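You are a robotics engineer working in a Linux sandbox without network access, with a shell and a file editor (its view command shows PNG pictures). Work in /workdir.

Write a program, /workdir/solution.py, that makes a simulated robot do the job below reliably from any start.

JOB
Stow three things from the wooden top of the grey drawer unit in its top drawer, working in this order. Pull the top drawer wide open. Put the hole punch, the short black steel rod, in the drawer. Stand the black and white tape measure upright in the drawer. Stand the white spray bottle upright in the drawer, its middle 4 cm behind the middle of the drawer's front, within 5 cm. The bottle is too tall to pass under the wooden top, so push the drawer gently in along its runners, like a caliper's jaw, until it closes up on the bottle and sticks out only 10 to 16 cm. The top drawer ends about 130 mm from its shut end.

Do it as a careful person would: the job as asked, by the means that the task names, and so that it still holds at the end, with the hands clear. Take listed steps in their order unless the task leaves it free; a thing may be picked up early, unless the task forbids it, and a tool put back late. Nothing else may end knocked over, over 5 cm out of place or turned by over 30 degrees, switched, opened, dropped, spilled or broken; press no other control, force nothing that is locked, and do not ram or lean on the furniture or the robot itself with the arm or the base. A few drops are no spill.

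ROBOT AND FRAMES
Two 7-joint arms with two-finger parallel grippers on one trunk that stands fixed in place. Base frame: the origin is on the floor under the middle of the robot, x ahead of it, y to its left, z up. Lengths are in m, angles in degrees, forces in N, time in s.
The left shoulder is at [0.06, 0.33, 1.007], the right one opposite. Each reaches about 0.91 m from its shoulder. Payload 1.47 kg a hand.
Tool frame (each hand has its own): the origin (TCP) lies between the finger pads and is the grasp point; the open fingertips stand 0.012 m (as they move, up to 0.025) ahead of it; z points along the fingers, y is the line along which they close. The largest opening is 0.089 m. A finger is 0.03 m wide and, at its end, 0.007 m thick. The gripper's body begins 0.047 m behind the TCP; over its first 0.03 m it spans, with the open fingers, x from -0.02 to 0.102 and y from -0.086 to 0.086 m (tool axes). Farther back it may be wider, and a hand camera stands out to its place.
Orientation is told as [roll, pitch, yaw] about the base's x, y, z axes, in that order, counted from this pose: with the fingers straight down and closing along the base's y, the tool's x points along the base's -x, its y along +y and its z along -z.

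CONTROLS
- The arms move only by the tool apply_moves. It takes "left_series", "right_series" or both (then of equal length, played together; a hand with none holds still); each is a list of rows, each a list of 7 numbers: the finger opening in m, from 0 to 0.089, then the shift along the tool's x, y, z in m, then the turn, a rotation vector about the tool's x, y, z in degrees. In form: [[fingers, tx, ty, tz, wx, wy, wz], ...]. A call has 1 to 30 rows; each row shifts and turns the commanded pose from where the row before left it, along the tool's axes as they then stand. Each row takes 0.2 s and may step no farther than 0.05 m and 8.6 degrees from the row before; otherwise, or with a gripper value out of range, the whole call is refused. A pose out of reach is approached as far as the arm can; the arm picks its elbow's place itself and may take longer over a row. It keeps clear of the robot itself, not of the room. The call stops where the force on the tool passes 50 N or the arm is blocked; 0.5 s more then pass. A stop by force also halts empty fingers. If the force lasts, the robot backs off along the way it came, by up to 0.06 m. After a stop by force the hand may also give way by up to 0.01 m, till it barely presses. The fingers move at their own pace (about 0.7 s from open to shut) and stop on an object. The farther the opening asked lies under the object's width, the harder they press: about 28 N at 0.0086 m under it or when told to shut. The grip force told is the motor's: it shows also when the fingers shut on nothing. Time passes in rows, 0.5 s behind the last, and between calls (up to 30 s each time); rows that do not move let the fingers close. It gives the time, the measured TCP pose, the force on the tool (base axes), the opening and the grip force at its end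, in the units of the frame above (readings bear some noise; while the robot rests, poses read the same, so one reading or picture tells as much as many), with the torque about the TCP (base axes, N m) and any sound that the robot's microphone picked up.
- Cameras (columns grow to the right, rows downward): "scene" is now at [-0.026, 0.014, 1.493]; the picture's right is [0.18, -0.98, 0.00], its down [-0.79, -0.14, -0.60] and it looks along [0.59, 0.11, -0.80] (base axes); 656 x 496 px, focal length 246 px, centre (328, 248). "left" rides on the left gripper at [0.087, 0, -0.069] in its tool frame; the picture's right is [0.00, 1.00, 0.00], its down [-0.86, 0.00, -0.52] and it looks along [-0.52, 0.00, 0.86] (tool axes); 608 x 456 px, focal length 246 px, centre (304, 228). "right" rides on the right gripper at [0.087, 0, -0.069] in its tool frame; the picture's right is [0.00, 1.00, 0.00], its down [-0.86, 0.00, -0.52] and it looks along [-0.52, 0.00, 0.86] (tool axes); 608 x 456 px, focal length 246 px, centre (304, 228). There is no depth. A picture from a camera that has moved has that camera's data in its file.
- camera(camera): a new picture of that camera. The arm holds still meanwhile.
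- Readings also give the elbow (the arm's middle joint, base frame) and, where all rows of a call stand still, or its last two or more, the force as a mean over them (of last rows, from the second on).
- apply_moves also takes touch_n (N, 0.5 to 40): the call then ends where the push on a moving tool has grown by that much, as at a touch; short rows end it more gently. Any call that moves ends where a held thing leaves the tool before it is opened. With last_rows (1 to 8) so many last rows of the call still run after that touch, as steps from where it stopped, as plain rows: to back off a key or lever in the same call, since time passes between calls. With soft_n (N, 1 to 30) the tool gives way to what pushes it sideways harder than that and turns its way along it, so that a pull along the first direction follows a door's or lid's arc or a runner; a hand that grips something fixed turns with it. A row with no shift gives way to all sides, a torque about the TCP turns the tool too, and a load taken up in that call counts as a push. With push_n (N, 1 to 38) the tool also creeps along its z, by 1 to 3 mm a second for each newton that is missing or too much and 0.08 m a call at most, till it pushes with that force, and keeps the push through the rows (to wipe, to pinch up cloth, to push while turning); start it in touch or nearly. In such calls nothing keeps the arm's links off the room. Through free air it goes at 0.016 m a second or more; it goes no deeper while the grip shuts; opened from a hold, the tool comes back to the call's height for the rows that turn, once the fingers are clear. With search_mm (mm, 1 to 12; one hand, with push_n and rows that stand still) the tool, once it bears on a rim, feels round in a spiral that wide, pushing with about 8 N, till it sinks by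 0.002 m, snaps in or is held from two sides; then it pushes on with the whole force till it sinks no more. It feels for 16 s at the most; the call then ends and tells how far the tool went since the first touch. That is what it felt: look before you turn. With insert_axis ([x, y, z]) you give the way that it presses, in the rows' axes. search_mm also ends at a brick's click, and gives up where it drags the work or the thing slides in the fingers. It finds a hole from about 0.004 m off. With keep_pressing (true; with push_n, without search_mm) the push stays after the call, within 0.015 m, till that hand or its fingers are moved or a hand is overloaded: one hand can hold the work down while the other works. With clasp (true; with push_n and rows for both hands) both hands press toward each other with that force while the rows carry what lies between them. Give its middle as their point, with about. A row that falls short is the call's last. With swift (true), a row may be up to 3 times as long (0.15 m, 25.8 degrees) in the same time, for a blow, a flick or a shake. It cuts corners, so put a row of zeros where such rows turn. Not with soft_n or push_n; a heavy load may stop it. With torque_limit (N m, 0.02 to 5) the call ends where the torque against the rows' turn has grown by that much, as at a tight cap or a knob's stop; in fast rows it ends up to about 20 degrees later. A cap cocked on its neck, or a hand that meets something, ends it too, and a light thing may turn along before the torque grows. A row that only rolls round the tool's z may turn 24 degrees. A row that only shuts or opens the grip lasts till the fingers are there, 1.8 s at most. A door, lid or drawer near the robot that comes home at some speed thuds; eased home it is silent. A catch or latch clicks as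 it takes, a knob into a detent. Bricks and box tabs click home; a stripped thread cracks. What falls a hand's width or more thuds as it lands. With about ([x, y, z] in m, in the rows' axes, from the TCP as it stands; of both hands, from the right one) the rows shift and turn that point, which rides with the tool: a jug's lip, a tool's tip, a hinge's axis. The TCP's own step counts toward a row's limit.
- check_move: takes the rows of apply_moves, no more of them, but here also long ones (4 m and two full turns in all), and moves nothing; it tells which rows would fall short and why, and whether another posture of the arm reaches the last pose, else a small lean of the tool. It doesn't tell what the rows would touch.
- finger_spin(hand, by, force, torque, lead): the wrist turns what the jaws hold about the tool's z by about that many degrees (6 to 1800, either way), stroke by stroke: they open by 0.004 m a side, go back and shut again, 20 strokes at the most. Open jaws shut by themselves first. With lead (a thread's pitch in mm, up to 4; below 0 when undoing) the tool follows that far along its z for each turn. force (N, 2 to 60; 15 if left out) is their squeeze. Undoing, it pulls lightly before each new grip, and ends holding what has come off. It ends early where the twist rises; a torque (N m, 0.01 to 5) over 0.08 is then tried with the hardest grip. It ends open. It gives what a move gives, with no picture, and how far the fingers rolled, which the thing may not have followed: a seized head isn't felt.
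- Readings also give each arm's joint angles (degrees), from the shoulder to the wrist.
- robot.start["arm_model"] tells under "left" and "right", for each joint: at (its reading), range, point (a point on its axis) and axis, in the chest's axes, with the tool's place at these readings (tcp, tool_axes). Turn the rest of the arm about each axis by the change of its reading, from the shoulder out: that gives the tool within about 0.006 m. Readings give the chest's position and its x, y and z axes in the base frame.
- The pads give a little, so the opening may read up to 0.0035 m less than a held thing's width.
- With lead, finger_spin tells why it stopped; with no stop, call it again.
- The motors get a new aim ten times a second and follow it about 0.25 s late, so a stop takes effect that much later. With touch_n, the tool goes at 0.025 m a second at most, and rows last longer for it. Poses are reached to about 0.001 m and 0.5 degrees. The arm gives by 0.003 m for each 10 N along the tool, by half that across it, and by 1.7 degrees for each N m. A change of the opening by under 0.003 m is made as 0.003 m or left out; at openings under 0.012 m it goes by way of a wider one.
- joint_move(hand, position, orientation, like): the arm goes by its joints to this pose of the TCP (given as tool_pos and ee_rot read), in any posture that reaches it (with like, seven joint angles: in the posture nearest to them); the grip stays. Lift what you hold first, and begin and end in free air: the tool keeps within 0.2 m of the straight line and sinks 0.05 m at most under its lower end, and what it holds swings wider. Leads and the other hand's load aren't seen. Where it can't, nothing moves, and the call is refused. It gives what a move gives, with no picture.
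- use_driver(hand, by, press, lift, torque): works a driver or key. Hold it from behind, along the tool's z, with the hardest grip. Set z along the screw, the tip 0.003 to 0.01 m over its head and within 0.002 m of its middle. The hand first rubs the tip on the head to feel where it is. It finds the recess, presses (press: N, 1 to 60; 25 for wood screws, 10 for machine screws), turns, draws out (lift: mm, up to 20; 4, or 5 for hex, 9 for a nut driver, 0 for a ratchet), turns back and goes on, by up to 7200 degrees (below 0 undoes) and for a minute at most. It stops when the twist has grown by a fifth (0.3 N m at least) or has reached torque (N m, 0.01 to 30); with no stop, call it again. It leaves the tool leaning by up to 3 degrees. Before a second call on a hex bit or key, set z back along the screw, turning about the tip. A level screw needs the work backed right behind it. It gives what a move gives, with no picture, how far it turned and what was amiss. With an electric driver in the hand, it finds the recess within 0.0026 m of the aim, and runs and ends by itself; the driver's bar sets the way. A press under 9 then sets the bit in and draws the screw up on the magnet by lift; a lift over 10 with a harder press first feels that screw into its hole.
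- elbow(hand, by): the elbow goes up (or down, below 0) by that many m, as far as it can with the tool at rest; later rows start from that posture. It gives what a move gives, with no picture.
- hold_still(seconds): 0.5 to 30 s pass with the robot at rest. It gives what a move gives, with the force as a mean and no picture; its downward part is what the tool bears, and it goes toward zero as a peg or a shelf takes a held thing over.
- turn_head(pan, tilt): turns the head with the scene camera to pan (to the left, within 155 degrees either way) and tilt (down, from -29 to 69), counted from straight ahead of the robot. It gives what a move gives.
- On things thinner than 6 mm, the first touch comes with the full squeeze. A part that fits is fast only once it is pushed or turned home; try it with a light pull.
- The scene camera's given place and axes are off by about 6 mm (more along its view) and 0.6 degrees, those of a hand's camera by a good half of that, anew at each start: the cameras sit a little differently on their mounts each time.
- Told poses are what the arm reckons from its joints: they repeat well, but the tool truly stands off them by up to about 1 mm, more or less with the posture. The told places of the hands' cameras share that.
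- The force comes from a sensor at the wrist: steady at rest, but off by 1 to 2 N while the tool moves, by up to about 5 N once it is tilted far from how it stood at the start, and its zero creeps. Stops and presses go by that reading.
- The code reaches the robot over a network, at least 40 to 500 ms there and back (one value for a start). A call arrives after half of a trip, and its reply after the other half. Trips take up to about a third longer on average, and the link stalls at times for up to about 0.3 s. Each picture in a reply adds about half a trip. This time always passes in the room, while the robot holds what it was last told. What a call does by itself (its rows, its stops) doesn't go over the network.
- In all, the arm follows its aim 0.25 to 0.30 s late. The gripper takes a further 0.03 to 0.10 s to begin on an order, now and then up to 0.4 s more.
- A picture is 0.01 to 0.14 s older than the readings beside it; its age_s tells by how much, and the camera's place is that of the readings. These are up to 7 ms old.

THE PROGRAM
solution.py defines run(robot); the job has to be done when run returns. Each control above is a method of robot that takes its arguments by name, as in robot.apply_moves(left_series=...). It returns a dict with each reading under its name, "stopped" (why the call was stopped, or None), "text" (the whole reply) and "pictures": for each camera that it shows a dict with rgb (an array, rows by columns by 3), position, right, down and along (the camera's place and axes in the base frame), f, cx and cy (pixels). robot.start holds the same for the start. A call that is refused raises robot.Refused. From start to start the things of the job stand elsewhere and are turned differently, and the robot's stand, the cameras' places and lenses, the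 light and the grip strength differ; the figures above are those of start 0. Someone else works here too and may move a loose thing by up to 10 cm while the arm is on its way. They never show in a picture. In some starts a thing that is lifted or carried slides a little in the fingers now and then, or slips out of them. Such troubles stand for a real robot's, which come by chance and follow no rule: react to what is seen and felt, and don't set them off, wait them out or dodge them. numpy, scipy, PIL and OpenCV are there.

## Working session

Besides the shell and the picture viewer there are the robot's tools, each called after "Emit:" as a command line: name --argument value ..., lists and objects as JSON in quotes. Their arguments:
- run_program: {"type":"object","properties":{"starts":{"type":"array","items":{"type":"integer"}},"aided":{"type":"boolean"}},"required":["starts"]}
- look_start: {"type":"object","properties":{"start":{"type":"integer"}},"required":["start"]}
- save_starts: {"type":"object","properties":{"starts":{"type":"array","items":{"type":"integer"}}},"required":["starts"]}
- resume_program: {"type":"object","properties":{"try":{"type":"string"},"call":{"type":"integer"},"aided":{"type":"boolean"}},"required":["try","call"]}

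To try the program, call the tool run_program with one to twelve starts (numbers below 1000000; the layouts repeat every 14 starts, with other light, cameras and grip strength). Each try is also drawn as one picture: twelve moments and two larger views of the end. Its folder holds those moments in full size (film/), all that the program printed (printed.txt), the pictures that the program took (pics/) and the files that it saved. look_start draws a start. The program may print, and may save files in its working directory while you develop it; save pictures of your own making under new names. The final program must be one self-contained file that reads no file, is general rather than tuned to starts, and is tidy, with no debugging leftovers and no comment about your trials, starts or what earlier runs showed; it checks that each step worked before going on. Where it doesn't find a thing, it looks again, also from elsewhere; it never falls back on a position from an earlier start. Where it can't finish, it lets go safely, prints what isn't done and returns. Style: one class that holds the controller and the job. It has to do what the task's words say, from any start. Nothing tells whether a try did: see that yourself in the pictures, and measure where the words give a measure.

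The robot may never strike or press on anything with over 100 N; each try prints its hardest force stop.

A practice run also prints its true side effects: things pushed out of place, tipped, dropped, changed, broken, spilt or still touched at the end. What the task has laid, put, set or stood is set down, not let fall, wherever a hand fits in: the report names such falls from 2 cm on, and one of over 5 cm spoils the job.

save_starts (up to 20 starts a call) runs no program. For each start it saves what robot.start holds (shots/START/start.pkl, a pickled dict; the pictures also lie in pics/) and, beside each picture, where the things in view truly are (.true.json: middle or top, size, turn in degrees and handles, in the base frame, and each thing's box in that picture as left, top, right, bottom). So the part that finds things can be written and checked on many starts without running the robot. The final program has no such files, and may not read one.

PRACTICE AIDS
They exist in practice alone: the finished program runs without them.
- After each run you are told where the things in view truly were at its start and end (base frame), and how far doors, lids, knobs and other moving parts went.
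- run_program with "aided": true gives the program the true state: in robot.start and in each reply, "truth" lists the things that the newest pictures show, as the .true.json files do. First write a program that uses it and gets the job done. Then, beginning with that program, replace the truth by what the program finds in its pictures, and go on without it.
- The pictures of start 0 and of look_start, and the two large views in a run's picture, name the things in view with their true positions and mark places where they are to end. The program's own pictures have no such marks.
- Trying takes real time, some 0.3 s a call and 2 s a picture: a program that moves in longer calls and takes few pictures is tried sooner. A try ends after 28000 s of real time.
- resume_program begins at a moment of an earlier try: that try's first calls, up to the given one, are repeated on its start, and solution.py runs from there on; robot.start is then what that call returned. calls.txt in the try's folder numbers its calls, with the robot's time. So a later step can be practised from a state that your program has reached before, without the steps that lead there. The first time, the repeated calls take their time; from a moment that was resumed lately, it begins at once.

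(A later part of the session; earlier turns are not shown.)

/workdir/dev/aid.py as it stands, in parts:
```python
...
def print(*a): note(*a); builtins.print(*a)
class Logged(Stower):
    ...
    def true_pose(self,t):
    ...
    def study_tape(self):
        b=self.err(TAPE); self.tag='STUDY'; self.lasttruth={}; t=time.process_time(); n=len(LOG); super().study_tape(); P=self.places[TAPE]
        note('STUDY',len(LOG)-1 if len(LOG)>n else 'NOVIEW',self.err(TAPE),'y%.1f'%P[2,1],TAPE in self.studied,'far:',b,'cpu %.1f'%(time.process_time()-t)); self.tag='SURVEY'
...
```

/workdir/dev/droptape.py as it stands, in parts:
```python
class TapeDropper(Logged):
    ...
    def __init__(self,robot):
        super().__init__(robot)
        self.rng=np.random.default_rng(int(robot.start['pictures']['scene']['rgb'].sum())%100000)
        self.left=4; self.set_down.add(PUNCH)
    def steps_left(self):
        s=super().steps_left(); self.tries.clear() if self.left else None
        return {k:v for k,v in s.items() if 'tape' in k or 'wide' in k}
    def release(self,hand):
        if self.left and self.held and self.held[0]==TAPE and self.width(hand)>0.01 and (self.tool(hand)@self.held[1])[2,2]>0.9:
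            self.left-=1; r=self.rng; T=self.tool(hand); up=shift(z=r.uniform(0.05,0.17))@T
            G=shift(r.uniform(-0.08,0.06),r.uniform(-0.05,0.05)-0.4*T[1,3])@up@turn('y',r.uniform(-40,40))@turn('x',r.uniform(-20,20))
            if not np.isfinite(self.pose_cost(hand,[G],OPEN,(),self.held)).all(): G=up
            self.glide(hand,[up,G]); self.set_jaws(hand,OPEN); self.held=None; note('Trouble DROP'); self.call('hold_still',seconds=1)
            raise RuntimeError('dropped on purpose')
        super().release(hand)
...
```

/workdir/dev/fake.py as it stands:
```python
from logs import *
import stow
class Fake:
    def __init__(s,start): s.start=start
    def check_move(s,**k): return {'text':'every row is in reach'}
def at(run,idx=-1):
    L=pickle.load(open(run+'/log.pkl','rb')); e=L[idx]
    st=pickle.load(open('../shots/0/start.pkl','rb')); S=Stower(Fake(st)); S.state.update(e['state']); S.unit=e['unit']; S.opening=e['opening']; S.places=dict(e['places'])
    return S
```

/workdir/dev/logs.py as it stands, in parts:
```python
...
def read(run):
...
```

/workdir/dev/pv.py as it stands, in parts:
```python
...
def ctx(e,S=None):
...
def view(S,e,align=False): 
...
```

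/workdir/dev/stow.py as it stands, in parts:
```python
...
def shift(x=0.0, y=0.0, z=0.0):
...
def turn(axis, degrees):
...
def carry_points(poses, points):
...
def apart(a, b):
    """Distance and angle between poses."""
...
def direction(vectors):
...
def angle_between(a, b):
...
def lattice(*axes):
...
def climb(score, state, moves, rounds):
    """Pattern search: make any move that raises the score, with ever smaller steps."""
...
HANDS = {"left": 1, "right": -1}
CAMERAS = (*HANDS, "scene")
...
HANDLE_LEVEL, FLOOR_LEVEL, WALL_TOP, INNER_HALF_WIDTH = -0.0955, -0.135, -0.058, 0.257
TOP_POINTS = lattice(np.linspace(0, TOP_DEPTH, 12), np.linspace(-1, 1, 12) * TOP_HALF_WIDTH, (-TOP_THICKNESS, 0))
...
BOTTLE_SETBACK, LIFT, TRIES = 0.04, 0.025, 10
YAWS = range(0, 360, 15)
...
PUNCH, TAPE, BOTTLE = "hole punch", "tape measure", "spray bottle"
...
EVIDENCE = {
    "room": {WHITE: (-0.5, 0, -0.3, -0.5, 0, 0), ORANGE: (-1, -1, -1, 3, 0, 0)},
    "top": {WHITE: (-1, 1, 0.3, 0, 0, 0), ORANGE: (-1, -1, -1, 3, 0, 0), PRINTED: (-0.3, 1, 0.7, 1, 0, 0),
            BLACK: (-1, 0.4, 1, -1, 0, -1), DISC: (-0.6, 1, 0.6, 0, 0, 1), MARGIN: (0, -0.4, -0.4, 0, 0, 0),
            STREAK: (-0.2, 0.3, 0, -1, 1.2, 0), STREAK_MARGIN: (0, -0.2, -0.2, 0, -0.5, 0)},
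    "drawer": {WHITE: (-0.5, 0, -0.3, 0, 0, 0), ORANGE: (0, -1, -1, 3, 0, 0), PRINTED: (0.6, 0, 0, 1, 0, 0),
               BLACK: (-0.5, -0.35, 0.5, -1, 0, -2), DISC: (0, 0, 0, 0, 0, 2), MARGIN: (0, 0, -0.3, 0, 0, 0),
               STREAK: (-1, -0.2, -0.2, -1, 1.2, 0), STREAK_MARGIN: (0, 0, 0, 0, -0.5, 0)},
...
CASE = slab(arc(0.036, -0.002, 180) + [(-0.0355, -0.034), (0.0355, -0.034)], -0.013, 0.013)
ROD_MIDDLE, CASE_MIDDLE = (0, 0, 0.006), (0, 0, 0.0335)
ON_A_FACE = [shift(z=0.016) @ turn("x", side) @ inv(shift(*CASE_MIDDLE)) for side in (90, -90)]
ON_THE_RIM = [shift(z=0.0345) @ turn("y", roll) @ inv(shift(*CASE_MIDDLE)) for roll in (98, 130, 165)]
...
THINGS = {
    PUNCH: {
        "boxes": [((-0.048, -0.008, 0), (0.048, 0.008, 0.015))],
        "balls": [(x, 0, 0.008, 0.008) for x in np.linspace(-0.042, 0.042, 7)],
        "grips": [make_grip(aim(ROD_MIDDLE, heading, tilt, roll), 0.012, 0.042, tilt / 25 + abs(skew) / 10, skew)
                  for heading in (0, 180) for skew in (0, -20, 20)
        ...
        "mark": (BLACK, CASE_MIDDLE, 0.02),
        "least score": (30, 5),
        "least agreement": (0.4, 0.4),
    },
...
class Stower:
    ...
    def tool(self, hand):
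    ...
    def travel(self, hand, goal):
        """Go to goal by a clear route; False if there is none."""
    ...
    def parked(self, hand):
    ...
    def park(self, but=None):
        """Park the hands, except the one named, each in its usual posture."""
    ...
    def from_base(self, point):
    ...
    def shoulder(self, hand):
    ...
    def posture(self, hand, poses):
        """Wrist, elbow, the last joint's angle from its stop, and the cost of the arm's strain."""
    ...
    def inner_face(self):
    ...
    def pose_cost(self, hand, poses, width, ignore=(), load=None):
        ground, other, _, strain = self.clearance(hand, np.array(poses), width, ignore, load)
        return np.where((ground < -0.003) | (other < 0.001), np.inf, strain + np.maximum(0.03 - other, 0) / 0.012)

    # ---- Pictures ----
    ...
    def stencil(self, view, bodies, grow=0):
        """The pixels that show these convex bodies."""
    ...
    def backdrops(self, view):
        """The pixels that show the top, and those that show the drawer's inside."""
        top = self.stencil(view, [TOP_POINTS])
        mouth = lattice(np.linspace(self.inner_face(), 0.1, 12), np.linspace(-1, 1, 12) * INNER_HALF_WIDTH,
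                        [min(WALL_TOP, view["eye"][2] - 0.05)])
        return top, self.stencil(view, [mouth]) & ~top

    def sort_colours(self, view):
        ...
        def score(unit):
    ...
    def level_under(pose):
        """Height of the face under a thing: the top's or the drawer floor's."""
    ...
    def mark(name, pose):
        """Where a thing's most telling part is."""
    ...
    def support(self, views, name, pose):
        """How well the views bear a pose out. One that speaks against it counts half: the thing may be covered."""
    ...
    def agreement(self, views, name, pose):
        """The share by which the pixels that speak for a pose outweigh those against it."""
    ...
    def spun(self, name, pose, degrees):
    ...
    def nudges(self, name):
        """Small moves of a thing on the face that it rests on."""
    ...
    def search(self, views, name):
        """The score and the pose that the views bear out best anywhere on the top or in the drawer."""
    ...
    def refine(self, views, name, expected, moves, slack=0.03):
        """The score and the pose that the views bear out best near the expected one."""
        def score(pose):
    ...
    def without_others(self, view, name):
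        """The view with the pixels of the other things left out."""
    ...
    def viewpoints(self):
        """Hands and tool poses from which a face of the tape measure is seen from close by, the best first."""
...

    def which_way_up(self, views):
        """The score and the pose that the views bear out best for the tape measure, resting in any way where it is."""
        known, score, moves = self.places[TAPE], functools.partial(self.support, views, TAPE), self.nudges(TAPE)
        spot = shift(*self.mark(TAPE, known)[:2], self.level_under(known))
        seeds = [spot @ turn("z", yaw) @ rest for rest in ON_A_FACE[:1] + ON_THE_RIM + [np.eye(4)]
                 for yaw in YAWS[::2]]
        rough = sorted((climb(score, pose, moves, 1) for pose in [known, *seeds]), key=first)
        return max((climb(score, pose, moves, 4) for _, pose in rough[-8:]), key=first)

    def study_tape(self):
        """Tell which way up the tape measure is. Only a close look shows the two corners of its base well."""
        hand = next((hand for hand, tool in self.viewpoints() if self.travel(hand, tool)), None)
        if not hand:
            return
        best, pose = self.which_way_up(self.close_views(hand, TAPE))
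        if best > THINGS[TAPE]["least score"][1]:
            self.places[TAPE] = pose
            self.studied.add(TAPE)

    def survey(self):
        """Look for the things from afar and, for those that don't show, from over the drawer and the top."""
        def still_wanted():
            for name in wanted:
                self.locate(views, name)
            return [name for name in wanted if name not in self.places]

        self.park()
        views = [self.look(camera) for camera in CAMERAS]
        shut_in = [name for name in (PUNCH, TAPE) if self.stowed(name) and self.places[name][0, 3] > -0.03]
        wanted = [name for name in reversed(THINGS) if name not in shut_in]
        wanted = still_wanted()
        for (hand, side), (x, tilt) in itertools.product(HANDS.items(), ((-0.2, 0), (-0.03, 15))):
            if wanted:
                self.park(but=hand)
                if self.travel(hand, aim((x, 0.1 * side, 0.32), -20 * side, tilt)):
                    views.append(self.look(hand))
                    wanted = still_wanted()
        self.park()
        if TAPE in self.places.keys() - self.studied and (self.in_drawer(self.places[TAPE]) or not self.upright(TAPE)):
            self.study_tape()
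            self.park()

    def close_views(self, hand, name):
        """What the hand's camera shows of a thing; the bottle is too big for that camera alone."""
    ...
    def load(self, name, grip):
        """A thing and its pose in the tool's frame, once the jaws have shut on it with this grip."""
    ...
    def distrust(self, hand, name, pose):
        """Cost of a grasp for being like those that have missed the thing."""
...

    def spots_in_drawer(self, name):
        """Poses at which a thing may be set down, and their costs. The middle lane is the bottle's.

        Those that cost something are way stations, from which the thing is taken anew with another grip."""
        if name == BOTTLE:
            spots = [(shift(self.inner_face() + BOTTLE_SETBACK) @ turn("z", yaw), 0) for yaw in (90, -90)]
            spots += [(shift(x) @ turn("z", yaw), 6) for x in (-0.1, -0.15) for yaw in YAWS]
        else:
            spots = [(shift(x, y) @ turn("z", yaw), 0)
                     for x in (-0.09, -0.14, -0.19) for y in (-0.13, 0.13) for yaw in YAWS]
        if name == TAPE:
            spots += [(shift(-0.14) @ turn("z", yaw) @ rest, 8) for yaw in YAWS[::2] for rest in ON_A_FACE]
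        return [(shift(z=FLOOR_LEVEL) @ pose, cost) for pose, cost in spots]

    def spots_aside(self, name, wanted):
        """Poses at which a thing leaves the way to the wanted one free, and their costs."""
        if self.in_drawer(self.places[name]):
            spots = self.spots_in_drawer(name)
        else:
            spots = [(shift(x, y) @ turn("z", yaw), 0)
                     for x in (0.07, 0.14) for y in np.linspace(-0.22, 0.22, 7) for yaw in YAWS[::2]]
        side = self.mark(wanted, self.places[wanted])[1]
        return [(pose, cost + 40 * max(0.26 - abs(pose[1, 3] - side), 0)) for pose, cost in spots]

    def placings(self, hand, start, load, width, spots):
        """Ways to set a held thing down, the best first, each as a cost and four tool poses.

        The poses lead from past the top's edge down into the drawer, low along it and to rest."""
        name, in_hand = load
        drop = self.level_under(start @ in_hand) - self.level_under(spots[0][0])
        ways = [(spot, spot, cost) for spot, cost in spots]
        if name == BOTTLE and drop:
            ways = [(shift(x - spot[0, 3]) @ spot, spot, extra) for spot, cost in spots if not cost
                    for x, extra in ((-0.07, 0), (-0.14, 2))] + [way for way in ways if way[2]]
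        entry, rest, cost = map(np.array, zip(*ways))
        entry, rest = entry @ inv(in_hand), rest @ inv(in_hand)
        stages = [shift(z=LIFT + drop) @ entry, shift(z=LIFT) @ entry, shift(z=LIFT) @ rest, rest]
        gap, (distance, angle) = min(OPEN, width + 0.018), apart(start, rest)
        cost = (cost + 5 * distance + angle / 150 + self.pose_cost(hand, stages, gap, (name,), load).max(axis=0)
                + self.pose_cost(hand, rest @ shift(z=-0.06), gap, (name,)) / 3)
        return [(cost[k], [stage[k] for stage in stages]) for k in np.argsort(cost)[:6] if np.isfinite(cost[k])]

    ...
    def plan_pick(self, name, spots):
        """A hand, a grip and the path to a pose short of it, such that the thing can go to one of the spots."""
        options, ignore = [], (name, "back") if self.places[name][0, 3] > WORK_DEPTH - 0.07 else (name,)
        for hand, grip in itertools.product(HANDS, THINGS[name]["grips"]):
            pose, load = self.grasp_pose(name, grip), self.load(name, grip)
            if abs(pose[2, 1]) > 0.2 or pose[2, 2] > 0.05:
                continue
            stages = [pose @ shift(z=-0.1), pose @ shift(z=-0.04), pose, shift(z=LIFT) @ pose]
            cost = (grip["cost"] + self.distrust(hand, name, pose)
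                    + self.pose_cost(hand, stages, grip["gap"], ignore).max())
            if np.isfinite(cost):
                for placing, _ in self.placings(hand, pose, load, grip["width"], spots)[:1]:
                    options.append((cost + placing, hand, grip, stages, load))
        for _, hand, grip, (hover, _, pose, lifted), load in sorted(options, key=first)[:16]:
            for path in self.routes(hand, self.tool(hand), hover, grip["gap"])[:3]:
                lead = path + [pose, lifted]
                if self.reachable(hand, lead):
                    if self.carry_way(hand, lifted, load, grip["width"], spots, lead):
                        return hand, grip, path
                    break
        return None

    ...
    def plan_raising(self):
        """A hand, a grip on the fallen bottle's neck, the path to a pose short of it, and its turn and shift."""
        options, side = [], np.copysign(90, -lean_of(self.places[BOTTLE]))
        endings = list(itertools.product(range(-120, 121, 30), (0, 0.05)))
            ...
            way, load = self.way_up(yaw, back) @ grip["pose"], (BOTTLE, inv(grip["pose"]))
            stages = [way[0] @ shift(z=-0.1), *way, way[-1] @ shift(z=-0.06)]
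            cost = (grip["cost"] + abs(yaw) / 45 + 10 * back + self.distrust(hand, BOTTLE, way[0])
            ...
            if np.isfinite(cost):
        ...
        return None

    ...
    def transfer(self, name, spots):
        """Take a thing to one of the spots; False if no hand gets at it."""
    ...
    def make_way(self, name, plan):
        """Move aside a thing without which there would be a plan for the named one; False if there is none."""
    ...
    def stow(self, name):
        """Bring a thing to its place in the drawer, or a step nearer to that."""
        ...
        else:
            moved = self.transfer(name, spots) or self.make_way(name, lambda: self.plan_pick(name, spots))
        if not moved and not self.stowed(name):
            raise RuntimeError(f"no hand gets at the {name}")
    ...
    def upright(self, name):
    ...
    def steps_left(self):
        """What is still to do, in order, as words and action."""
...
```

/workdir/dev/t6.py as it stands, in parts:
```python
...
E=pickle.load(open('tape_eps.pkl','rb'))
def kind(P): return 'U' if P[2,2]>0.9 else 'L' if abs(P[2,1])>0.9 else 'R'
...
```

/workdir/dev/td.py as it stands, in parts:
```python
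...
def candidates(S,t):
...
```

View /tmp/a.png

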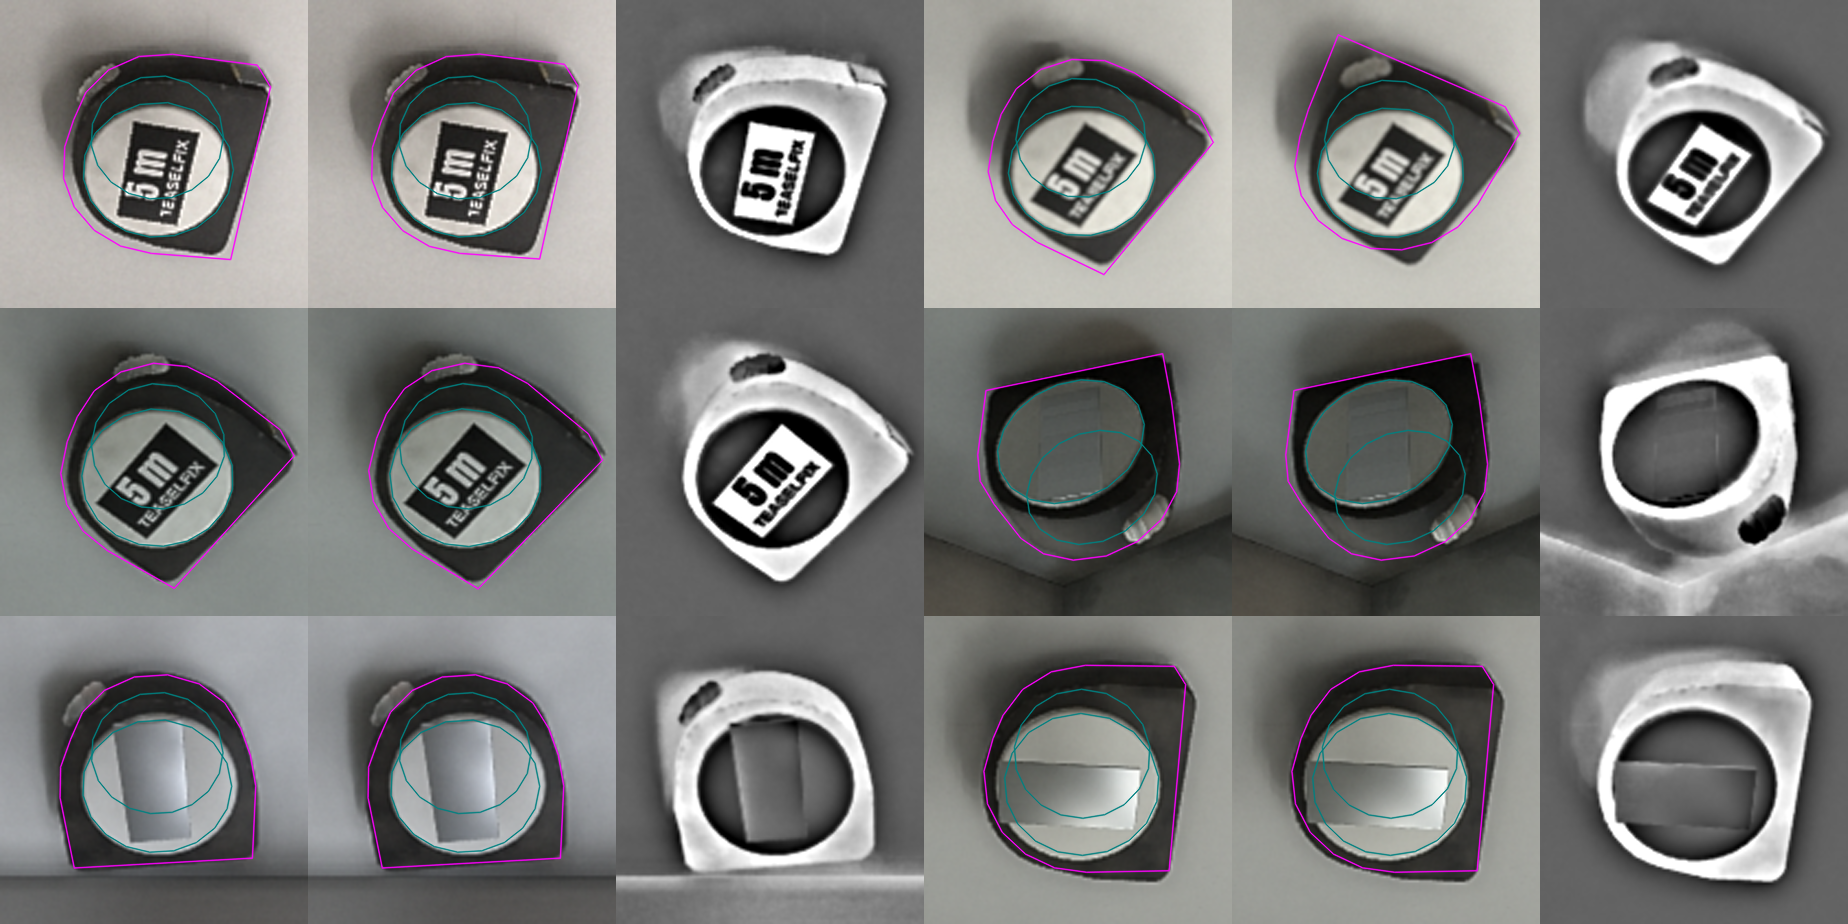

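```bash
cd /workdir/dev; export OMP_NUM_THREADS=1 OPENBLAS_NUM_THREADS=1; cat > t9.py <<'E'
from t6 import *
def one(i):
    ep=E[i]
    if not ep['SURVEY']: return None
    S,F=load(ep['SURVEY'][0]); F=[S.without_others(v,TAPE) for v in F]; C=candidates(S,ep['truth']); G=[F]
    if ep['STUDY']:
        S2,V=load(ep['STUDY'][0])
        if S2.stencil(V[0],[carry_points(C[0],CASE+CASE_MIDDLE)]).any(): G.append(V)
    spot=shift(*(S.mark(TAPE,C[0])[:2]+(0.003,-0.003)),FLOOR_LEVEL); mv=S.nudges(TAPE); out=[]
    for r in ON_A_FACE[:1]+ON_THE_RIM+[np.eye(4)]:
        for y in range(7,360,30):
            sf,P=climb(lambda p:S.support(F,TAPE,p),spot@turn('z',y)@r,mv,3); sc=sz=0
            if len(G)>1:
                sc,Q=climb(lambda p:S.support(V,TAPE,p),P,mv[1:],3)
                ax=direction(V[0]['eye']-S.mark(TAPE,P))
                sz,Q=climb(lambda p:S.support(V,TAPE,p)*np.exp(-((p[2,3]-P[2,3])/0.04)**2),Q,mv[1:]+[lambda p,s:shift(*0.008*s*ax)@p],3)
            out.append((sf,sc,sz,P))
    # resolve the 180 degree ambiguity by the total
    near=[o for o in out if kind(o[3])==kind(C[0]) and (kind(o[3])=='U' or min(angle_between(o[3][:3,2],c[:3,2]) for c in C)<25)]
    T=max(near,key=lambda o:o[0]+o[1])[3]
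    good=[o for o in out if angle_between(o[3][:3,2],T[:3,2])<28]; bad=[o for o in out if angle_between(o[3][:3,2],T[:3,2])>=28]
    res=[]
    for f in (lambda o:o[0],lambda o:o[1],lambda o:o[2],lambda o:o[0]+o[1],lambda o:o[0]+2*o[1],lambda o:o[0]+2*o[2]):
        res.append(max(map(f,bad))/max(max(map(f,good)),1e-6))
    return i,kind(C[0]),np.round(res,2).tolist()
if __name__=='__main__':
    for kv in sys.argv[1:]:
        b,p,w=kv.split(':'); stow.EVIDENCE[b][getattr(stow,p)]=eval(w)
    with Pool(2) as p: R=[r for r in p.map(one,range(len(E))) if r]
    for r in R:
        if r[1]!='L' or max(r[2])>0.96: print(r)
    A=np.array([r[2] for r in R if r[2][1]>0]); print('far close closeZ f+c f+2c f+2cz'); print(np.round(np.percentile(A,[50,90,100],axis=0),2))
E
time python t9.py "drawer:BLACK:(-0.5,-0.35,0.3,-1,0,-3)" "drawer:DISC:(0,0,0,0,0,1.5)"
```

```text
(0, 'L', [0.94, 0.97, 0.92, 0.95, 0.95, 0.94])
(4, 'L', [0.88, 0.97, 0.92, 0.86, 0.87, 0.87])
(5, 'U', [1.02, 0.79, 0.82, 0.91, 0.87, 0.88])
(14, 'U', [0.87, 0.93, 0.93, 0.9, 0.91, 0.9])
(18, 'L', [0.97, 0.89, 0.9, 0.95, 0.94, 0.94])
(25, 'U', [0.97, 0.83, 0.89, 0.92, 0.89, 0.92])
(26, 'U', [0.95, 0.84, 0.85, 0.9, 0.88, 0.89])
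(29, 'U', [0.96, 0.87, 0.88, 0.93, 0.91, 0.92])
(30, 'U', [0.77, 0.8, 0.87, 0.78, 0.78, 0.82])
(31, 'U', [0.75, 0.82, 0.87, 0.77, 0.79, 0.82])
(32, 'L', [0.96, 1.04, 1.0, 0.98, 0.99, 0.97])
(42, 'U', [0.95, 0.96, 0.97, 0.95, 0.95, 0.95])
(44, 'R', [0.87, 0.0, 0.0, 0.87, 0.87, 0.87])
far close closeZ f+c f+2c f+2cz
[[0.91 0.87 0.87 0.89 0.88 0.89]
 [0.96 0.96 0.94 0.93 0.93 0.92]
 [1.02 1.04 1.   0.98 0.99 0.97]]
real	2m2.546s
user	3m45.137s
sys	0m0.835s
```

```bash
cd /workdir/dev; export OMP_NUM_THREADS=1 OPENBLAS_NUM_THREADS=1; cat > t10.py <<'E'
from pv import *
R=[]
for run in sorted(glob.glob('../runs/01[6-9]_start*')):
    if not os.path.exists(run+'/log.pkl') if (os:=__import__('os')) else 0: continue
    for k,e in enumerate(pickle.load(open(run+'/log.pkl','rb'))):
        if e['tag'] in('INSPECT','STUDY','LOAD') and e['cam'] in HANDS:
            S=ctx(e); h=e['cam']
            if S.parked(h): continue
            T=S.tool(h); w,el,tw,st=S.posture(h,T); real=S.from_base(S.state[h+'_elbow'])
            R.append((round(float(norm(el-real)),2),run[8:],k,e['tag'],h,np.round(real-el,2).tolist(),'z',np.round(T[:3,2],2).tolist(),'x',np.round(T[:3,0],1).tolist(),'st %.1f'%st,'tw %.0f'%tw,'span %.2f'%norm(w-S.shoulder(h)),[int(q) for q in S.state[h+'_joint angles']]))
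R.sort(reverse=True); print(np.percentile([r[0] for r in R],[50,75,90,95]))
seen=set()
for r in R:
    key=(r[1],tuple(np.round(r[7],1)))
    if key in seen: continue
    seen.add(key)
    if len(seen)<32: print(*r)
E
sed -i 's/^R=\[\]/import os\nR=[]/; s/ if (os:=__import__(.os.)) else 0//' t10.py; python t10.py
```

```text
[0.02 0.03 0.07 0.1 ]
0.41 019_start6 48 INSPECT right [0.15, -0.24, -0.29] z [-0.42, 0.64, -0.64] x [-0.3, 0.5, 0.8] st 0.0 tw 307 span 0.37 [139, -93, -100, 132, -65, 44, -46]
0.38 019_start6 65 INSPECT right [0.1, -0.24, -0.28] z [-0.65, 0.58, -0.5] x [-0.4, 0.3, 0.9] st 0.1 tw 316 span 0.44 [144, -98, -99, 119, -45, 56, -73]
0.36 019_start7 35 INSPECT left [0.1, 0.25, -0.24] z [-0.38, -0.66, -0.64] x [-0.3, -0.6, 0.8] st 0.0 tw 51 span 0.43 [140, -89, -103, 120, -52, 44, -61]
0.29 019_start3 19 INSPECT left [0.06, 0.25, -0.15] z [0.16, -0.75, -0.64] x [0.1, -0.6, 0.8] st 1.3 tw 57 span 0.27 [100, -56, -102, 157, -48, 6, -41]
0.27 019_start7 19 INSPECT right [0.01, -0.24, -0.12] z [0.33, 0.69, -0.64] x [0.3, 0.6, 0.8] st 1.2 tw 303 span 0.28 [90, -52, -101, 157, -30, 2, -54]
0.23 019_start2 61 INSPECT right [0.11, -0.17, -0.11] z [-0.64, 0.43, -0.64] x [-0.5, 0.4, 0.8] st 0.0 tw 315 span 0.47 [160, -64, -114, 112, -11, 51, -101]
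0.22 019_start6 90 INSPECT left [0.12, 0.16, -0.09] z [-0.58, 0.28, -0.76] x [0.7, -0.3, -0.6] st 0.0 tw 190 span 0.41 [154, -52, -109, 122, -31, 82, 44]
0.19 019_start6 81 INSPECT left [0.09, 0.13, -0.11] z [-0.78, 0.37, -0.5] x [-0.5, 0.2, 0.9] st 1.7 tw 10 span 0.57 [172, -76, -107, 77, -31, 121, -132]
0.13 019_start4 56 INSPECT right [0.11, -0.05, -0.04] z [0.43, -0.75, -0.49] x [0.2, -0.4, 0.9] st 0.3 tw 39 span 0.52 [31, 56, 45, 94, -70, 108, 160]
0.11 019_start3 32 INSPECT right [-0.09, 0.06, -0.03] z [-0.11, -0.64, -0.76] x [0.1, 0.8, -0.6] st 0.0 tw 200 span 0.49 [91, 41, -42, 106, 6, 77, -35]
0.1 019_start7 49 INSPECT right [-0.07, 0.07, -0.03] z [-0.37, -0.53, -0.77] x [0.4, 0.6, -0.6] st 0.0 tw 190 span 0.54 [74, 49, -40, 90, 16, 89, -27]
0.1 019_start3 31 INSPECT right [-0.08, 0.05, -0.02] z [-0.05, -0.64, -0.76] x [0.1, 0.8, -0.6] st 0.0 tw 204 span 0.50 [93, 39, -42, 101, 3, 82, -37]
0.1 019_start2 65 STUDY left [0.07, 0.06, -0.02] z [0.43, 0.25, -0.87] x [-0.7, -0.4, -0.5] st 0.0 tw 98 span 0.32 [115, -20, -64, 140, -58, 61, -62]
0.1 019_start2 26 INSPECT right [-0.07, 0.07, -0.02] z [0.56, -0.32, -0.76] x [-0.7, 0.4, -0.6] st 0.0 tw 244 span 0.42 [85, 35, -45, 123, -36, 25, -69]
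0.09 019_start7 42 INSPECT left [-0.05, -0.08, -0.02] z [-0.0, 0.0, -1.0] x [0.8, -0.6, -0.0] st 0.0 tw 175 span 0.36 [89, 22, -54, 134, 31, 36, -28]
0.09 019_start4 12 INSPECT right [0.03, -0.08, -0.02] z [0.55, 0.53, -0.64] x [0.5, 0.4, 0.8] st 0.0 tw 230 span 0.57 [-12, 44, 42, 82, -7, 16, -28]
0.09 017_start23 84 INSPECT left [0.09, 0.03, -0.01] z [0.0, 0.01, -1.0] x [-0.4, -0.9, -0.0] st 0.0 tw 128 span 0.47 [116, -24, -41, 109, -16, 89, -36]
0.08 019_start6 21 INSPECT right [-0.04, 0.06, -0.01] z [-0.0, -0.0, -1.0] x [-1.0, 0.1, 0.0] st 0.3 tw 320 span 0.43 [73, 26, -39, 119, 25, 42, -158]
0.08 018_start23 30 INSPECT left [-0.01, -0.07, -0.02] z [0.48, 0.43, -0.77] x [-0.6, -0.5, -0.6] st 0.1 tw 59 span 0.60 [52, 35, -58, 66, 1, 64, -130]
0.08 018_start18 39 LOAD left [-0.02, -0.07, -0.02] z [0.38, 0.32, -0.87] x [-0.7, -0.6, -0.5] st 0.0 tw 58 span 0.59 [66, 27, -66, 70, 3, 76, -132]
0.08 018_start18 18 INSPECT right [0.03, -0.07, -0.02] z [0.56, 0.52, -0.64] x [0.5, 0.4, 0.8] st 0.0 tw 229 span 0.57 [-8, 42, 37, 82, 0, 15, -32]
0.08 017_start18 16 INSPECT right [0.03, -0.07, -0.02] z [0.54, 0.54, -0.65] x [0.5, 0.5, 0.8] st 0.0 tw 230 span 0.59 [-4, 50, 36, 74, -3, 16, -32]
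0.08 017_start18 15 INSPECT right [0.03, -0.07, -0.02] z [0.56, 0.52, -0.64] x [0.5, 0.4, 0.8] st 0.0 tw 229 span 0.56 [-8, 42, 38, 83, -2, 15, -30]
0.07 019_start7 47 INSPECT right [-0.05, 0.05, -0.02] z [-0.32, -0.56, -0.77] x [0.4, 0.7, -0.6] st 0.0 tw 194 span 0.60 [70, 52, -39, 69, 13, 104, -28]
0.07 018_start18 19 INSPECT right [0.02, -0.07, -0.02] z [0.54, 0.54, -0.64] x [0.5, 0.5, 0.8] st 0.0 tw 230 span 0.59 [-4, 50, 36, 74, -1, 16, -34]
0.07 017_start21 30 LOAD left [0.01, -0.07, -0.01] z [0.39, -0.51, -0.77] x [0.5, -0.6, 0.6] st 0.0 tw 125 span 0.57 [45, 23, -62, 76, 57, 77, -70]
0.07 017_start16 16 INSPECT right [-0.03, 0.06, -0.02] z [0.58, -0.27, -0.76] x [-0.7, 0.3, -0.6] st 0.0 tw 294 span 0.60 [52, 49, -40, 68, -3, 45, -122]
0.07 017_start16 15 INSPECT right [-0.03, 0.06, -0.01] z [0.61, -0.21, -0.77] x [-0.7, 0.3, -0.6] st 0.0 tw 298 span 0.57 [56, 38, -40, 79, -7, 41, -126]
0.06 019_start4 21 INSPECT right [0.05, -0.03, -0.01] z [-0.0, -0.0, -1.0] x [0.2, -1.0, 0.0] st 0.0 tw 44 span 0.52 [36, 40, 23, 94, -20, 49, 148]
0.06 019_start1 27 INSPECT right [0.05, -0.02, -0.01] z [0.47, -0.6, -0.64] x [0.4, -0.5, 0.8] st 0.0 tw 49 span 0.54 [48, 44, 23, 88, -56, 88, 144]
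0.06 018_start18 20 INSPECT right [0.02, -0.05, -0.02] z [0.54, 0.55, -0.64] x [0.5, 0.5, 0.8] st 0.5 tw 227 span 0.62 [2, 60, 33, 60, -3, 19, -33]
```

```bash
cd /workdir/dev; python - <<'E'
s=open('stow.py').read()
def rep(a,b,n=1):
    global s
    assert s.count(a)==n,(s.count(a),a)
    s=s.replace(a,b)
rep('BLACK: (-0.5, -0.35, 0.5, -1, 0, -2), DISC: (0, 0, 0, 0, 0, 2)','BLACK: (-0.5, -0.35, 0.3, -1, 0, -3), DISC: (0, 0, 0, 0, 0, 1.5)')
i=s.index("    def which_way_up(self, views):"); j=s.index("    def survey(self):")
s=s[:i]+'''    def which_way_up(self, far, close):
        """The pose that fits best for the tape measure, resting in any way where it is, and its close score."""
        def fit(pose):
            far_score, pose = climb(functools.partial(self.support, far, TAPE), pose, moves, 3)
            close_score, pose = climb(functools.partial(self.support, close, TAPE), pose, moves[1:], 3)
            return far_score + 2 * close_score, pose, close_score

        known, moves = self.places[TAPE], self.nudges(TAPE)
        spot = shift(*self.mark(TAPE, known)[:2], self.level_under(known))
        seeds = [spot @ turn("z", yaw) @ rest for rest in (np.eye(4), ON_A_FACE[0], *ON_THE_RIM) for yaw in YAWS[::2]]
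        return max(map(fit, [known, *seeds]), key=first)[1:]

    def study_tape(self, views):
        """Tell which way up the tape measure is, with a close look at the two corners that mark its base."""
        far = [self.without_others(view, TAPE) for view in views]
        hand = next((hand for hand, tool in self.viewpoints() if self.travel(hand, tool)), None)
        self.places[TAPE], score = self.which_way_up(far, self.close_views(hand, TAPE) if hand else far)
        if score > THINGS[TAPE]["least score"][1]:
            self.studied.add(TAPE)
        else:
            del self.places[TAPE]
        self.park()

'''+s[j:]
rep('''            self.study_tape()
            self.park()
''','''            self.study_tape(views)
''')
rep('''        top = self.stencil(view, [TOP_POINTS])
        mouth = lattice(np.linspace(self.inner_face(), 0.1, 12), np.linspace(-1, 1, 12) * INNER_HALF_WIDTH,
                        [min(WALL_TOP, view["eye"][2] - 0.05)])
        return top, self.stencil(view, [mouth]) & ~top
''','''        top, (x, y, _) = self.stencil(view, [TOP_POINTS]), view["eye"]
        levels = [WALL_TOP, FLOOR_LEVEL] if x > self.inner_face() and abs(y) < INNER_HALF_WIDTH else [WALL_TOP]
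        inside = lattice(np.linspace(self.inner_face(), 0.1, 16), np.linspace(-1, 1, 16) * INNER_HALF_WIDTH, levels)
        return top, self.stencil(view, [inside]) & ~top
''')
rep('''strain + np.maximum(0.03 - other, 0) / 0.012)
''','''strain + tightness)
''')
rep('''        return np.where((ground < -0.003) |''','''        tightness = np.maximum(0.03 - other, 0) / 0.012 + np.maximum(0.008 - other, 0) / 0.001
        return np.where((ground < -0.003) |''')
i=s.index("    def spots_in_drawer(self, name):"); j=s.index("    def spots_aside")
s=s[:i]+'''    def spots_in_drawer(self, name):
        """Poses at which a thing is stowed, and their costs. The middle lane is the bottle's."""
        if name == BOTTLE:
            spots = [shift(self.inner_face() + BOTTLE_SETBACK) @ turn("z", yaw) for yaw in (90, -90)]
        else:
            spots = [shift(x, y) @ turn("z", yaw) for x in (-0.09, -0.14, -0.19) for y in (-0.13, 0.13) for yaw in YAWS]
        return [(shift(z=FLOOR_LEVEL) @ pose, 0) for pose in spots]

    def way_stations(self, name):
        """Poses in the drawer's middle from which a thing is easy to take anew with another grip, and their costs.

        The tape measure lies there with its round side toward a side wall, so that a hand can come in aslant."""
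        spots, cost = [], 6 if self.upright(name) else 1
        if name == BOTTLE:
            spots = [shift(x) @ turn("z", yaw) for x in (-0.1, -0.15) for yaw in YAWS]
        elif name == TAPE:
            spots = [shift(x) @ turn("z", yaw) @ rest for x in (-0.11, -0.16) for yaw in (0, 180) for rest in ON_A_FACE]
        spots = [shift(z=FLOOR_LEVEL) @ pose for pose in spots]
        gaps = [apart(pose, self.places[name]) for pose in spots]
        return [(pose, cost) for pose, (distance, angle) in zip(spots, gaps) if distance > 0.08 or angle > 40]

'''+s[j:]
rep('''            spots = self.spots_in_drawer(name)
        else:
            spots = [(shift(x, y) @ turn("z", yaw), 0)''','''            spots = self.spots_in_drawer(name) + self.way_stations(name)
        else:
            spots = [(shift(x, y) @ turn("z", yaw), 0)''')
rep('''                + self.pose_cost(hand, rest @ shift(z=-0.06), gap, (name,)) / 3)
''','''                + self.pose_cost(hand, [rest @ shift(z=z) for z in (-0.03, -0.06)], gap, (name,)).max(axis=0) / 3)
''')
rep('''            stages = [pose @ shift(z=-0.1), pose @ shift(z=-0.04), pose, shift(z=LIFT) @ pose]
            cost = (grip["cost"] + self.distrust(hand, name, pose)
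                    + self.pose_cost(hand, stages, grip["gap"], ignore).max())
''','''            stages = [*(pose @ shift(z=z) for z in np.linspace(-0.1, 0, 6)), shift(z=LIFT) @ pose]
            cost = (grip["cost"] + self.distrust(hand, name, pose) + 10 * max(-0.2 - pose[0, 2], 0)
                    + self.pose_cost(hand, stages, grip["gap"], ignore).max())
''')
rep("(hover, _, pose, lifted), load","(hover, *_, pose, lifted), load")
rep("            stages = [way[0] @ shift(z=-0.1), *way, way[-1] @ shift(z=-0.06)]","            stages = [*(way[0] @ shift(z=z) for z in (-0.1, -0.066, -0.033)), *way, way[-1] @ shift(z=-0.06)]")
rep('''        spots = self.spots_in_drawer(name)
        if name == BOTTLE and not self.upright(name):
''','''        spots, stations = self.spots_in_drawer(name), self.way_stations(name)
        if name == BOTTLE and not self.upright(name):
''')
rep('''            moved = self.transfer(name, spots) or self.make_way(name, lambda: self.plan_pick(name, spots))
''','''            moved = (name in self.set_down and self.transfer(name, spots) or self.transfer(name, spots + stations)
                     or self.make_way(name, lambda: self.plan_pick(name, spots + stations)))
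''')
open('stow.py','w').write(s)
a=open('aid.py').read()
a=a.replace("def study_tape(self):","def study_tape(self,views):").replace("super().study_tape(); P=self.places[TAPE]","super().study_tape(views); P=self.places.get(TAPE,np.eye(4))")
open('aid.py','w').write(a)
d=open('droptape.py').read()
d=d.replace("s=super().steps_left(); self.tries.clear() if self.left else None","s=super().steps_left()").replace("self.left-=1;","self.left-=1; self.tries.clear();").replace("self.left=4","self.left=3")
open('droptape.py','w').write(d)
E
cat r1.py i1.py; awk 'length>120' stow.py
```

```text
from pv import *
for run in sorted(glob.glob('../runs/017_*')):
    L=read(run); ks=[k for k,e in enumerate(L) if e['tag']=='LOAD'][:1]
    for k in ks:
        e=L[k]; S=ctx(e); hand=e['cam']; start=S.tool(hand)
        pl=S.placings(hand,start,S.held,S.width(hand),S.spots_in_drawer(BOTTLE))
        for c,st in pl[:2]:
            R=S.routes(hand,start,st[0],S.width(hand),(BOTTLE,'back'),S.held)
            print(run[8:],hand,'cost %.1f'%c,np.round((st[0]@S.held[1])[:2,3],2),len(R))
            for p in R[:1]:
                B=np.array([start]+p)@S.held[1]; print('    ',' '.join('%.2f,%.2f,%.2f/%d'%(*b[:3,3],np.degrees(np.arctan2(b[1,0],b[0,0]))) for b in B[[0,3,6,9]]),'| tw',np.round(S.posture(hand,np.array([start]+p))[2]).astype(int).tolist(),np.round(S.posture(hand,np.array([start]+p))[3],1).max())
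from pv import *
from multiprocessing import Pool
np.set_printoptions(suppress=True)
def job(run):
    L=read(run); S=None; out=[]; rng=np.random.default_rng(1); k=0; seen=0
    while k<len(L):
        e=L[k]; S=ctx(e,S)
        if e['tag']=='SURVEY': view(S,e)
        if e['tag']=='INSPECT' and k+2<len(L) and L[k+2]['cam']=='scene' and L[k+2]['tag']=='INSPECT' and BOTTLE in S.places:
            tr={}
            for x in L[k:k+3]: tr.update(x['truth'])
            if BOTTLE in tr and tr[BOTTLE]['tilt']<5 and seen<9:
                T=inv(S.unit)@true_pose(tr[BOTTLE]); V=[S.without_others(view(S,x),BOTTLE) for x in L[k:k+3]]; r=[]; seen+=S.in_drawer(T)
                for mag,ang in ((0.004,4),(0.008,6),(0.03,0),(0.05,15),(0.08,30)):
                    a=rng.uniform(0,6.3); Q=shift(mag*np.cos(a),mag*np.sin(a))@S.spun(BOTTLE,T,ang*rng.choice([-1,1]))
                    b,P=S.refine(V,BOTTLE,Q,S.nudges(BOTTLE)); b,P=S.refine(V,BOTTLE,P,S.nudges(BOTTLE))
                    r.append([1000*norm(S.mark(BOTTLE,P)-S.mark(BOTTLE,T)),apart(P,T)[1],b,S.agreement(V,BOTTLE,P),1000*norm(S.mark(BOTTLE,P)-S.mark(BOTTLE,Q))])
                out.append((run[8:],k,S.in_drawer(T),r))
            k+=2
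        k+=1
    return out
if __name__=='__main__':
    cv2.setNumThreads(1); R=sum(Pool(2).map(job,sorted(glob.glob('../runs/017_*')+glob.glob('../runs/014_start[67]'))),[])
    for d in (False,True):
        A=np.array([r[3] for r in R if r[2]==d]); G=A[:,:2].reshape(-1,5); B=A[:,2:].reshape(-1,5)
        print('drawer' if d else 'top',len(A),'good: score',np.sort(G[:,2])[:5].round(1),'ag',np.sort(G[:,3])[:5].round(2),'err',np.median(G[:,:2],0).round(1),G[:,:2].max(0).round(1),'moved',G[:,4].max().round(1))
        ok=(B[:,2]>8)&(B[:,3]>(0.15 if d else 0.4))&(B[:,4]<17); print('  accepted displaced',ok.sum(),'of',len(B)); print(B[ok].round(2))
```

```bash
cd /workdir/dev; export OMP_NUM_THREADS=1 OPENBLAS_NUM_THREADS=1; cat > t11.py <<'E'
from pv import *
import os,stow
from multiprocessing import Pool
def job(run):
    L=read(run); S=None; far=[]; near=[]; k=0; nf=0; rng=np.random.default_rng(0)
    while k<len(L):
        e=L[k]; S=ctx(e,S)
        if e['tag']=='SURVEY' and [x['cam'] for x in L[k:k+3]]==list(CAMERAS):
            tr={}
            for x in L[k:k+3]: tr.update(x['truth'])
            t=tr.get(TAPE)
            if t and t['centre'][2]>0.9 and t['tilt']<5 and nf<2 and e['opening']>0.3:
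                nf+=1; T=inv(S.unit)@true_pose(t); V=[S.without_others(view(S,x),TAPE) for x in L[k:k+3]]; sc,P=S.search(V,TAPE)
                W=[{**v,'gains':v['gains']*~S.stencil(v,[carry_points(T,CASE*1.3+CASE_MIDDLE)],3)} for v in V]
                far.append((run[8:],k,round(sc),round(1000*norm(P[:3,3]-T[:3,3])),round(min(apart(P,T)[1],apart(P,T@turn('z',180))[1])),round(max(-1,S.search(W,TAPE)[0]))))
            k+=2
        elif e['tag']=='INSPECT' and TAPE in e['truth'] and TAPE in S.places and e['truth'][TAPE]['centre'][2]>0.9 and e['cam'] in HANDS and not S.parked(e['cam']):
            T=inv(S.unit)@true_pose(e['truth'][TAPE])
            if norm(S.tool(e['cam'])[:3,3]-S.mark(TAPE,T))<0.12 and e['truth'][TAPE]['tilt']<5:
                V=[S.without_others(view(S,e),TAPE)]; r=[]
                for mag,ang in ((0.004,4),(0.01,8),(0.03,0),(0.05,15),(0.08,30)):
                    a=rng.uniform(0,6.3); Q=shift(mag*np.cos(a),mag*np.sin(a))@S.spun(TAPE,T,ang*rng.choice([-1,1]))
                    b,P=S.refine(V,TAPE,Q,S.nudges(TAPE)); r.append([1000*norm(P[:3,3]-T[:3,3]),apart(P,T)[1],b,S.agreement(V,TAPE,P),1000*norm(P[:3,3]-Q[:3,3])])
                near.append(r)
        k+=1
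    return far,near
if __name__=='__main__':
    for kv in sys.argv[1:]:
        b,p,w=kv.split(':'); stow.EVIDENCE[b][getattr(stow,p)]=eval(w)
    cv2.setNumThreads(1); np.set_printoptions(suppress=True)
    R=Pool(2).map(job,[r for r in sorted(glob.glob('../runs/01[4789]_*')) if os.path.exists(r+'/log.pkl')])
    F=sum((r[0] for r in R),[]); A=np.array([f[2:] for f in F]); print(len(F),'score',np.sort(A[:,0])[:6],'err',np.percentile(A[:,1],[50,90,100]),'ang',np.percentile(A[:,2],[50,90,100]),'false',np.sort(A[:,3])[-6:]); [print(f) for f in F if f[3]>14 or f[4]>15]
    N=np.array(sum((r[1] for r in R),[])); G=N[:,:2].reshape(-1,5); B=N[:,2:].reshape(-1,5)
    print(len(N),'good: score',np.sort(G[:,2])[:5].round(1),'ag',np.sort(G[:,3])[:5].round(2),'err',np.percentile(G[:,:2],[50,90,100],axis=0).round(1).T.tolist(),'moved',G[:,4].max().round(1))
    ok=(B[:,2]>5)&(B[:,3]>0.4)&(B[:,4]<17); print('accepted displaced',ok.sum(),'of',len(B)); print(B[ok].round(2)[:12])
E
time python t11.py; python t6.py insp;  python t6.py far
```

```text
63 score [77 77 79 80 81 82] err [3. 6. 9.] ang [ 2.  6. 12.] false [ 6  6  6  8  9 10]
113 good: score [0.  0.  0.4 0.4 5.7] ag [0.05 0.05 0.27 0.27 0.44] err [[3.2, 5.9, 13.9], [4.0, 8.0, 20.0]] moved 14.1
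accepted displaced 30 of 339
[[15.68  1.5  20.18  0.7  14.76]
 [18.65  1.5  22.31  0.77 13.04]
 [24.16 12.   20.23  0.77 13.04]
 [40.95 13.5  22.77  0.66 10.  ]
 [32.46  1.5  22.37  0.73  6.32]
 [47.48  7.5   6.89  0.43 14.14]
 [19.49 10.5   9.55  0.43 12.04]
 [20.04 12.    8.23  0.42 12.17]
 [21.22  1.5  22.7   0.66  9.06]
 [46.56 22.5  18.33  0.52  3.61]
 [15.62  1.5  14.89  0.59 16.  ]
 [22.02 10.5   7.81  0.44 11.7 ]]
err [ 4.  7. 19.] score [ 0.   13.32 16.2  27.9 ] ag [0.    0.38  0.426 0.67 ]
(2, 3, 22.3, 0.39)
(5, 1, 10.1, 0.38)
(5, 1, 13.1, 0.35)
(11, 16, 20.9, 0.62)
(13, 6, 19.1, 0.34)
(15, 10, 24.1, 0.67)
(16, 6, 22.5, 0.38)
(16, 11, 30.0, 0.69)
(18, 4, 20.9, 0.37)
(39, 10, 24.9, 0.57)
(41, 4, 17.7, 0.36)
(44, 11, 0.0, 0.0)
(44, 19, 18.5, 0.69)
(44, 11, 0.0, 0.0)
(44, 19, 18.5, 0.68)
ok 44 45 true scores [43, 53, 58, 64, 65, 65, 65, 65, 65, 66] false [8, 6, 6, 6, 6, 3, 3, 3, 3, 3]
(44, False, 'U', 'R', 3, 79, 49.8, 57.8, 'false', -inf)
real	1m20.444s
user	2m20.171s
sys	0m3.523s
```

```bash
cd /workdir/dev; export OMP_NUM_THREADS=1 OPENBLAS_NUM_THREADS=1; sed -i 's/^                near.append(r)/                near.append(r)\n                if r[0][2]<12 or r[0][3]<0.55: print(run,k,np.round(r[0],2),"dist %.3f"%norm(S.tool(e["cam"])[:3,3]-S.mark(TAPE,T)),flush=True)/' t11.py; python t11.py | head -12
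```

```text
../runs/014_start7 11 [ 4.   11.5   0.05  0.05  0.  ] dist 0.120
../runs/017_start15 23 [11.08  5.5   5.65  0.44 12.  ] dist 0.007
../runs/017_start21 11 [4.1  2.5  0.37 0.27 2.24] dist 0.113
63 score [77 77 79 80 81 82] err [3. 6. 9.] ang [ 2.  6. 12.] false [ 6  6  6  8  9 10]
113 good: score [0.  0.  0.4 0.4 5.7] ag [0.05 0.05 0.27 0.27 0.44] err [[3.2, 5.9, 13.9], [4.0, 8.0, 20.0]] moved 14.1
accepted displaced 30 of 339
[[15.68  1.5  20.18  0.7  14.76]
 [18.65  1.5  22.31  0.77 13.04]
 [24.16 12.   20.23  0.77 13.04]
 [40.95 13.5  22.77  0.66 10.  ]
 [32.46  1.5  22.37  0.73  6.32]
 [47.48  7.5   6.89  0.43 14.14]
```

```bash
cd /workdir/dev; python - <<'E'
s=open('stow.py').read()
a='''        "least score": (30, 5),
        "least agreement": (0.4, 0.4),'''
assert a in s
s=s.replace(a,'''        "least score": (22, 3),
        "least agreement": (0.35, 0.25),''')
open('stow.py','w').write(s)
E
cat droptape.py | head -12; cat stow.py aid.py droptape.py > ../solution.py
```

```text
class TapeDropper(Logged):
    """practice only: drops or mislays the tape several times, to exercise the recovery"""
    def __init__(self,robot):
        super().__init__(robot)
        self.rng=np.random.default_rng(int(robot.start['pictures']['scene']['rgb'].sum())%100000)
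        self.left=3; self.set_down.add(PUNCH)
    def steps_left(self):
        s=super().steps_left()
        return {k:v for k,v in s.items() if 'tape' in k or 'wide' in k}
    def release(self,hand):
        if self.left and self.held and self.held[0]==TAPE and self.width(hand)>0.01 and (self.tool(hand)@self.held[1])[2,2]>0.9:
```

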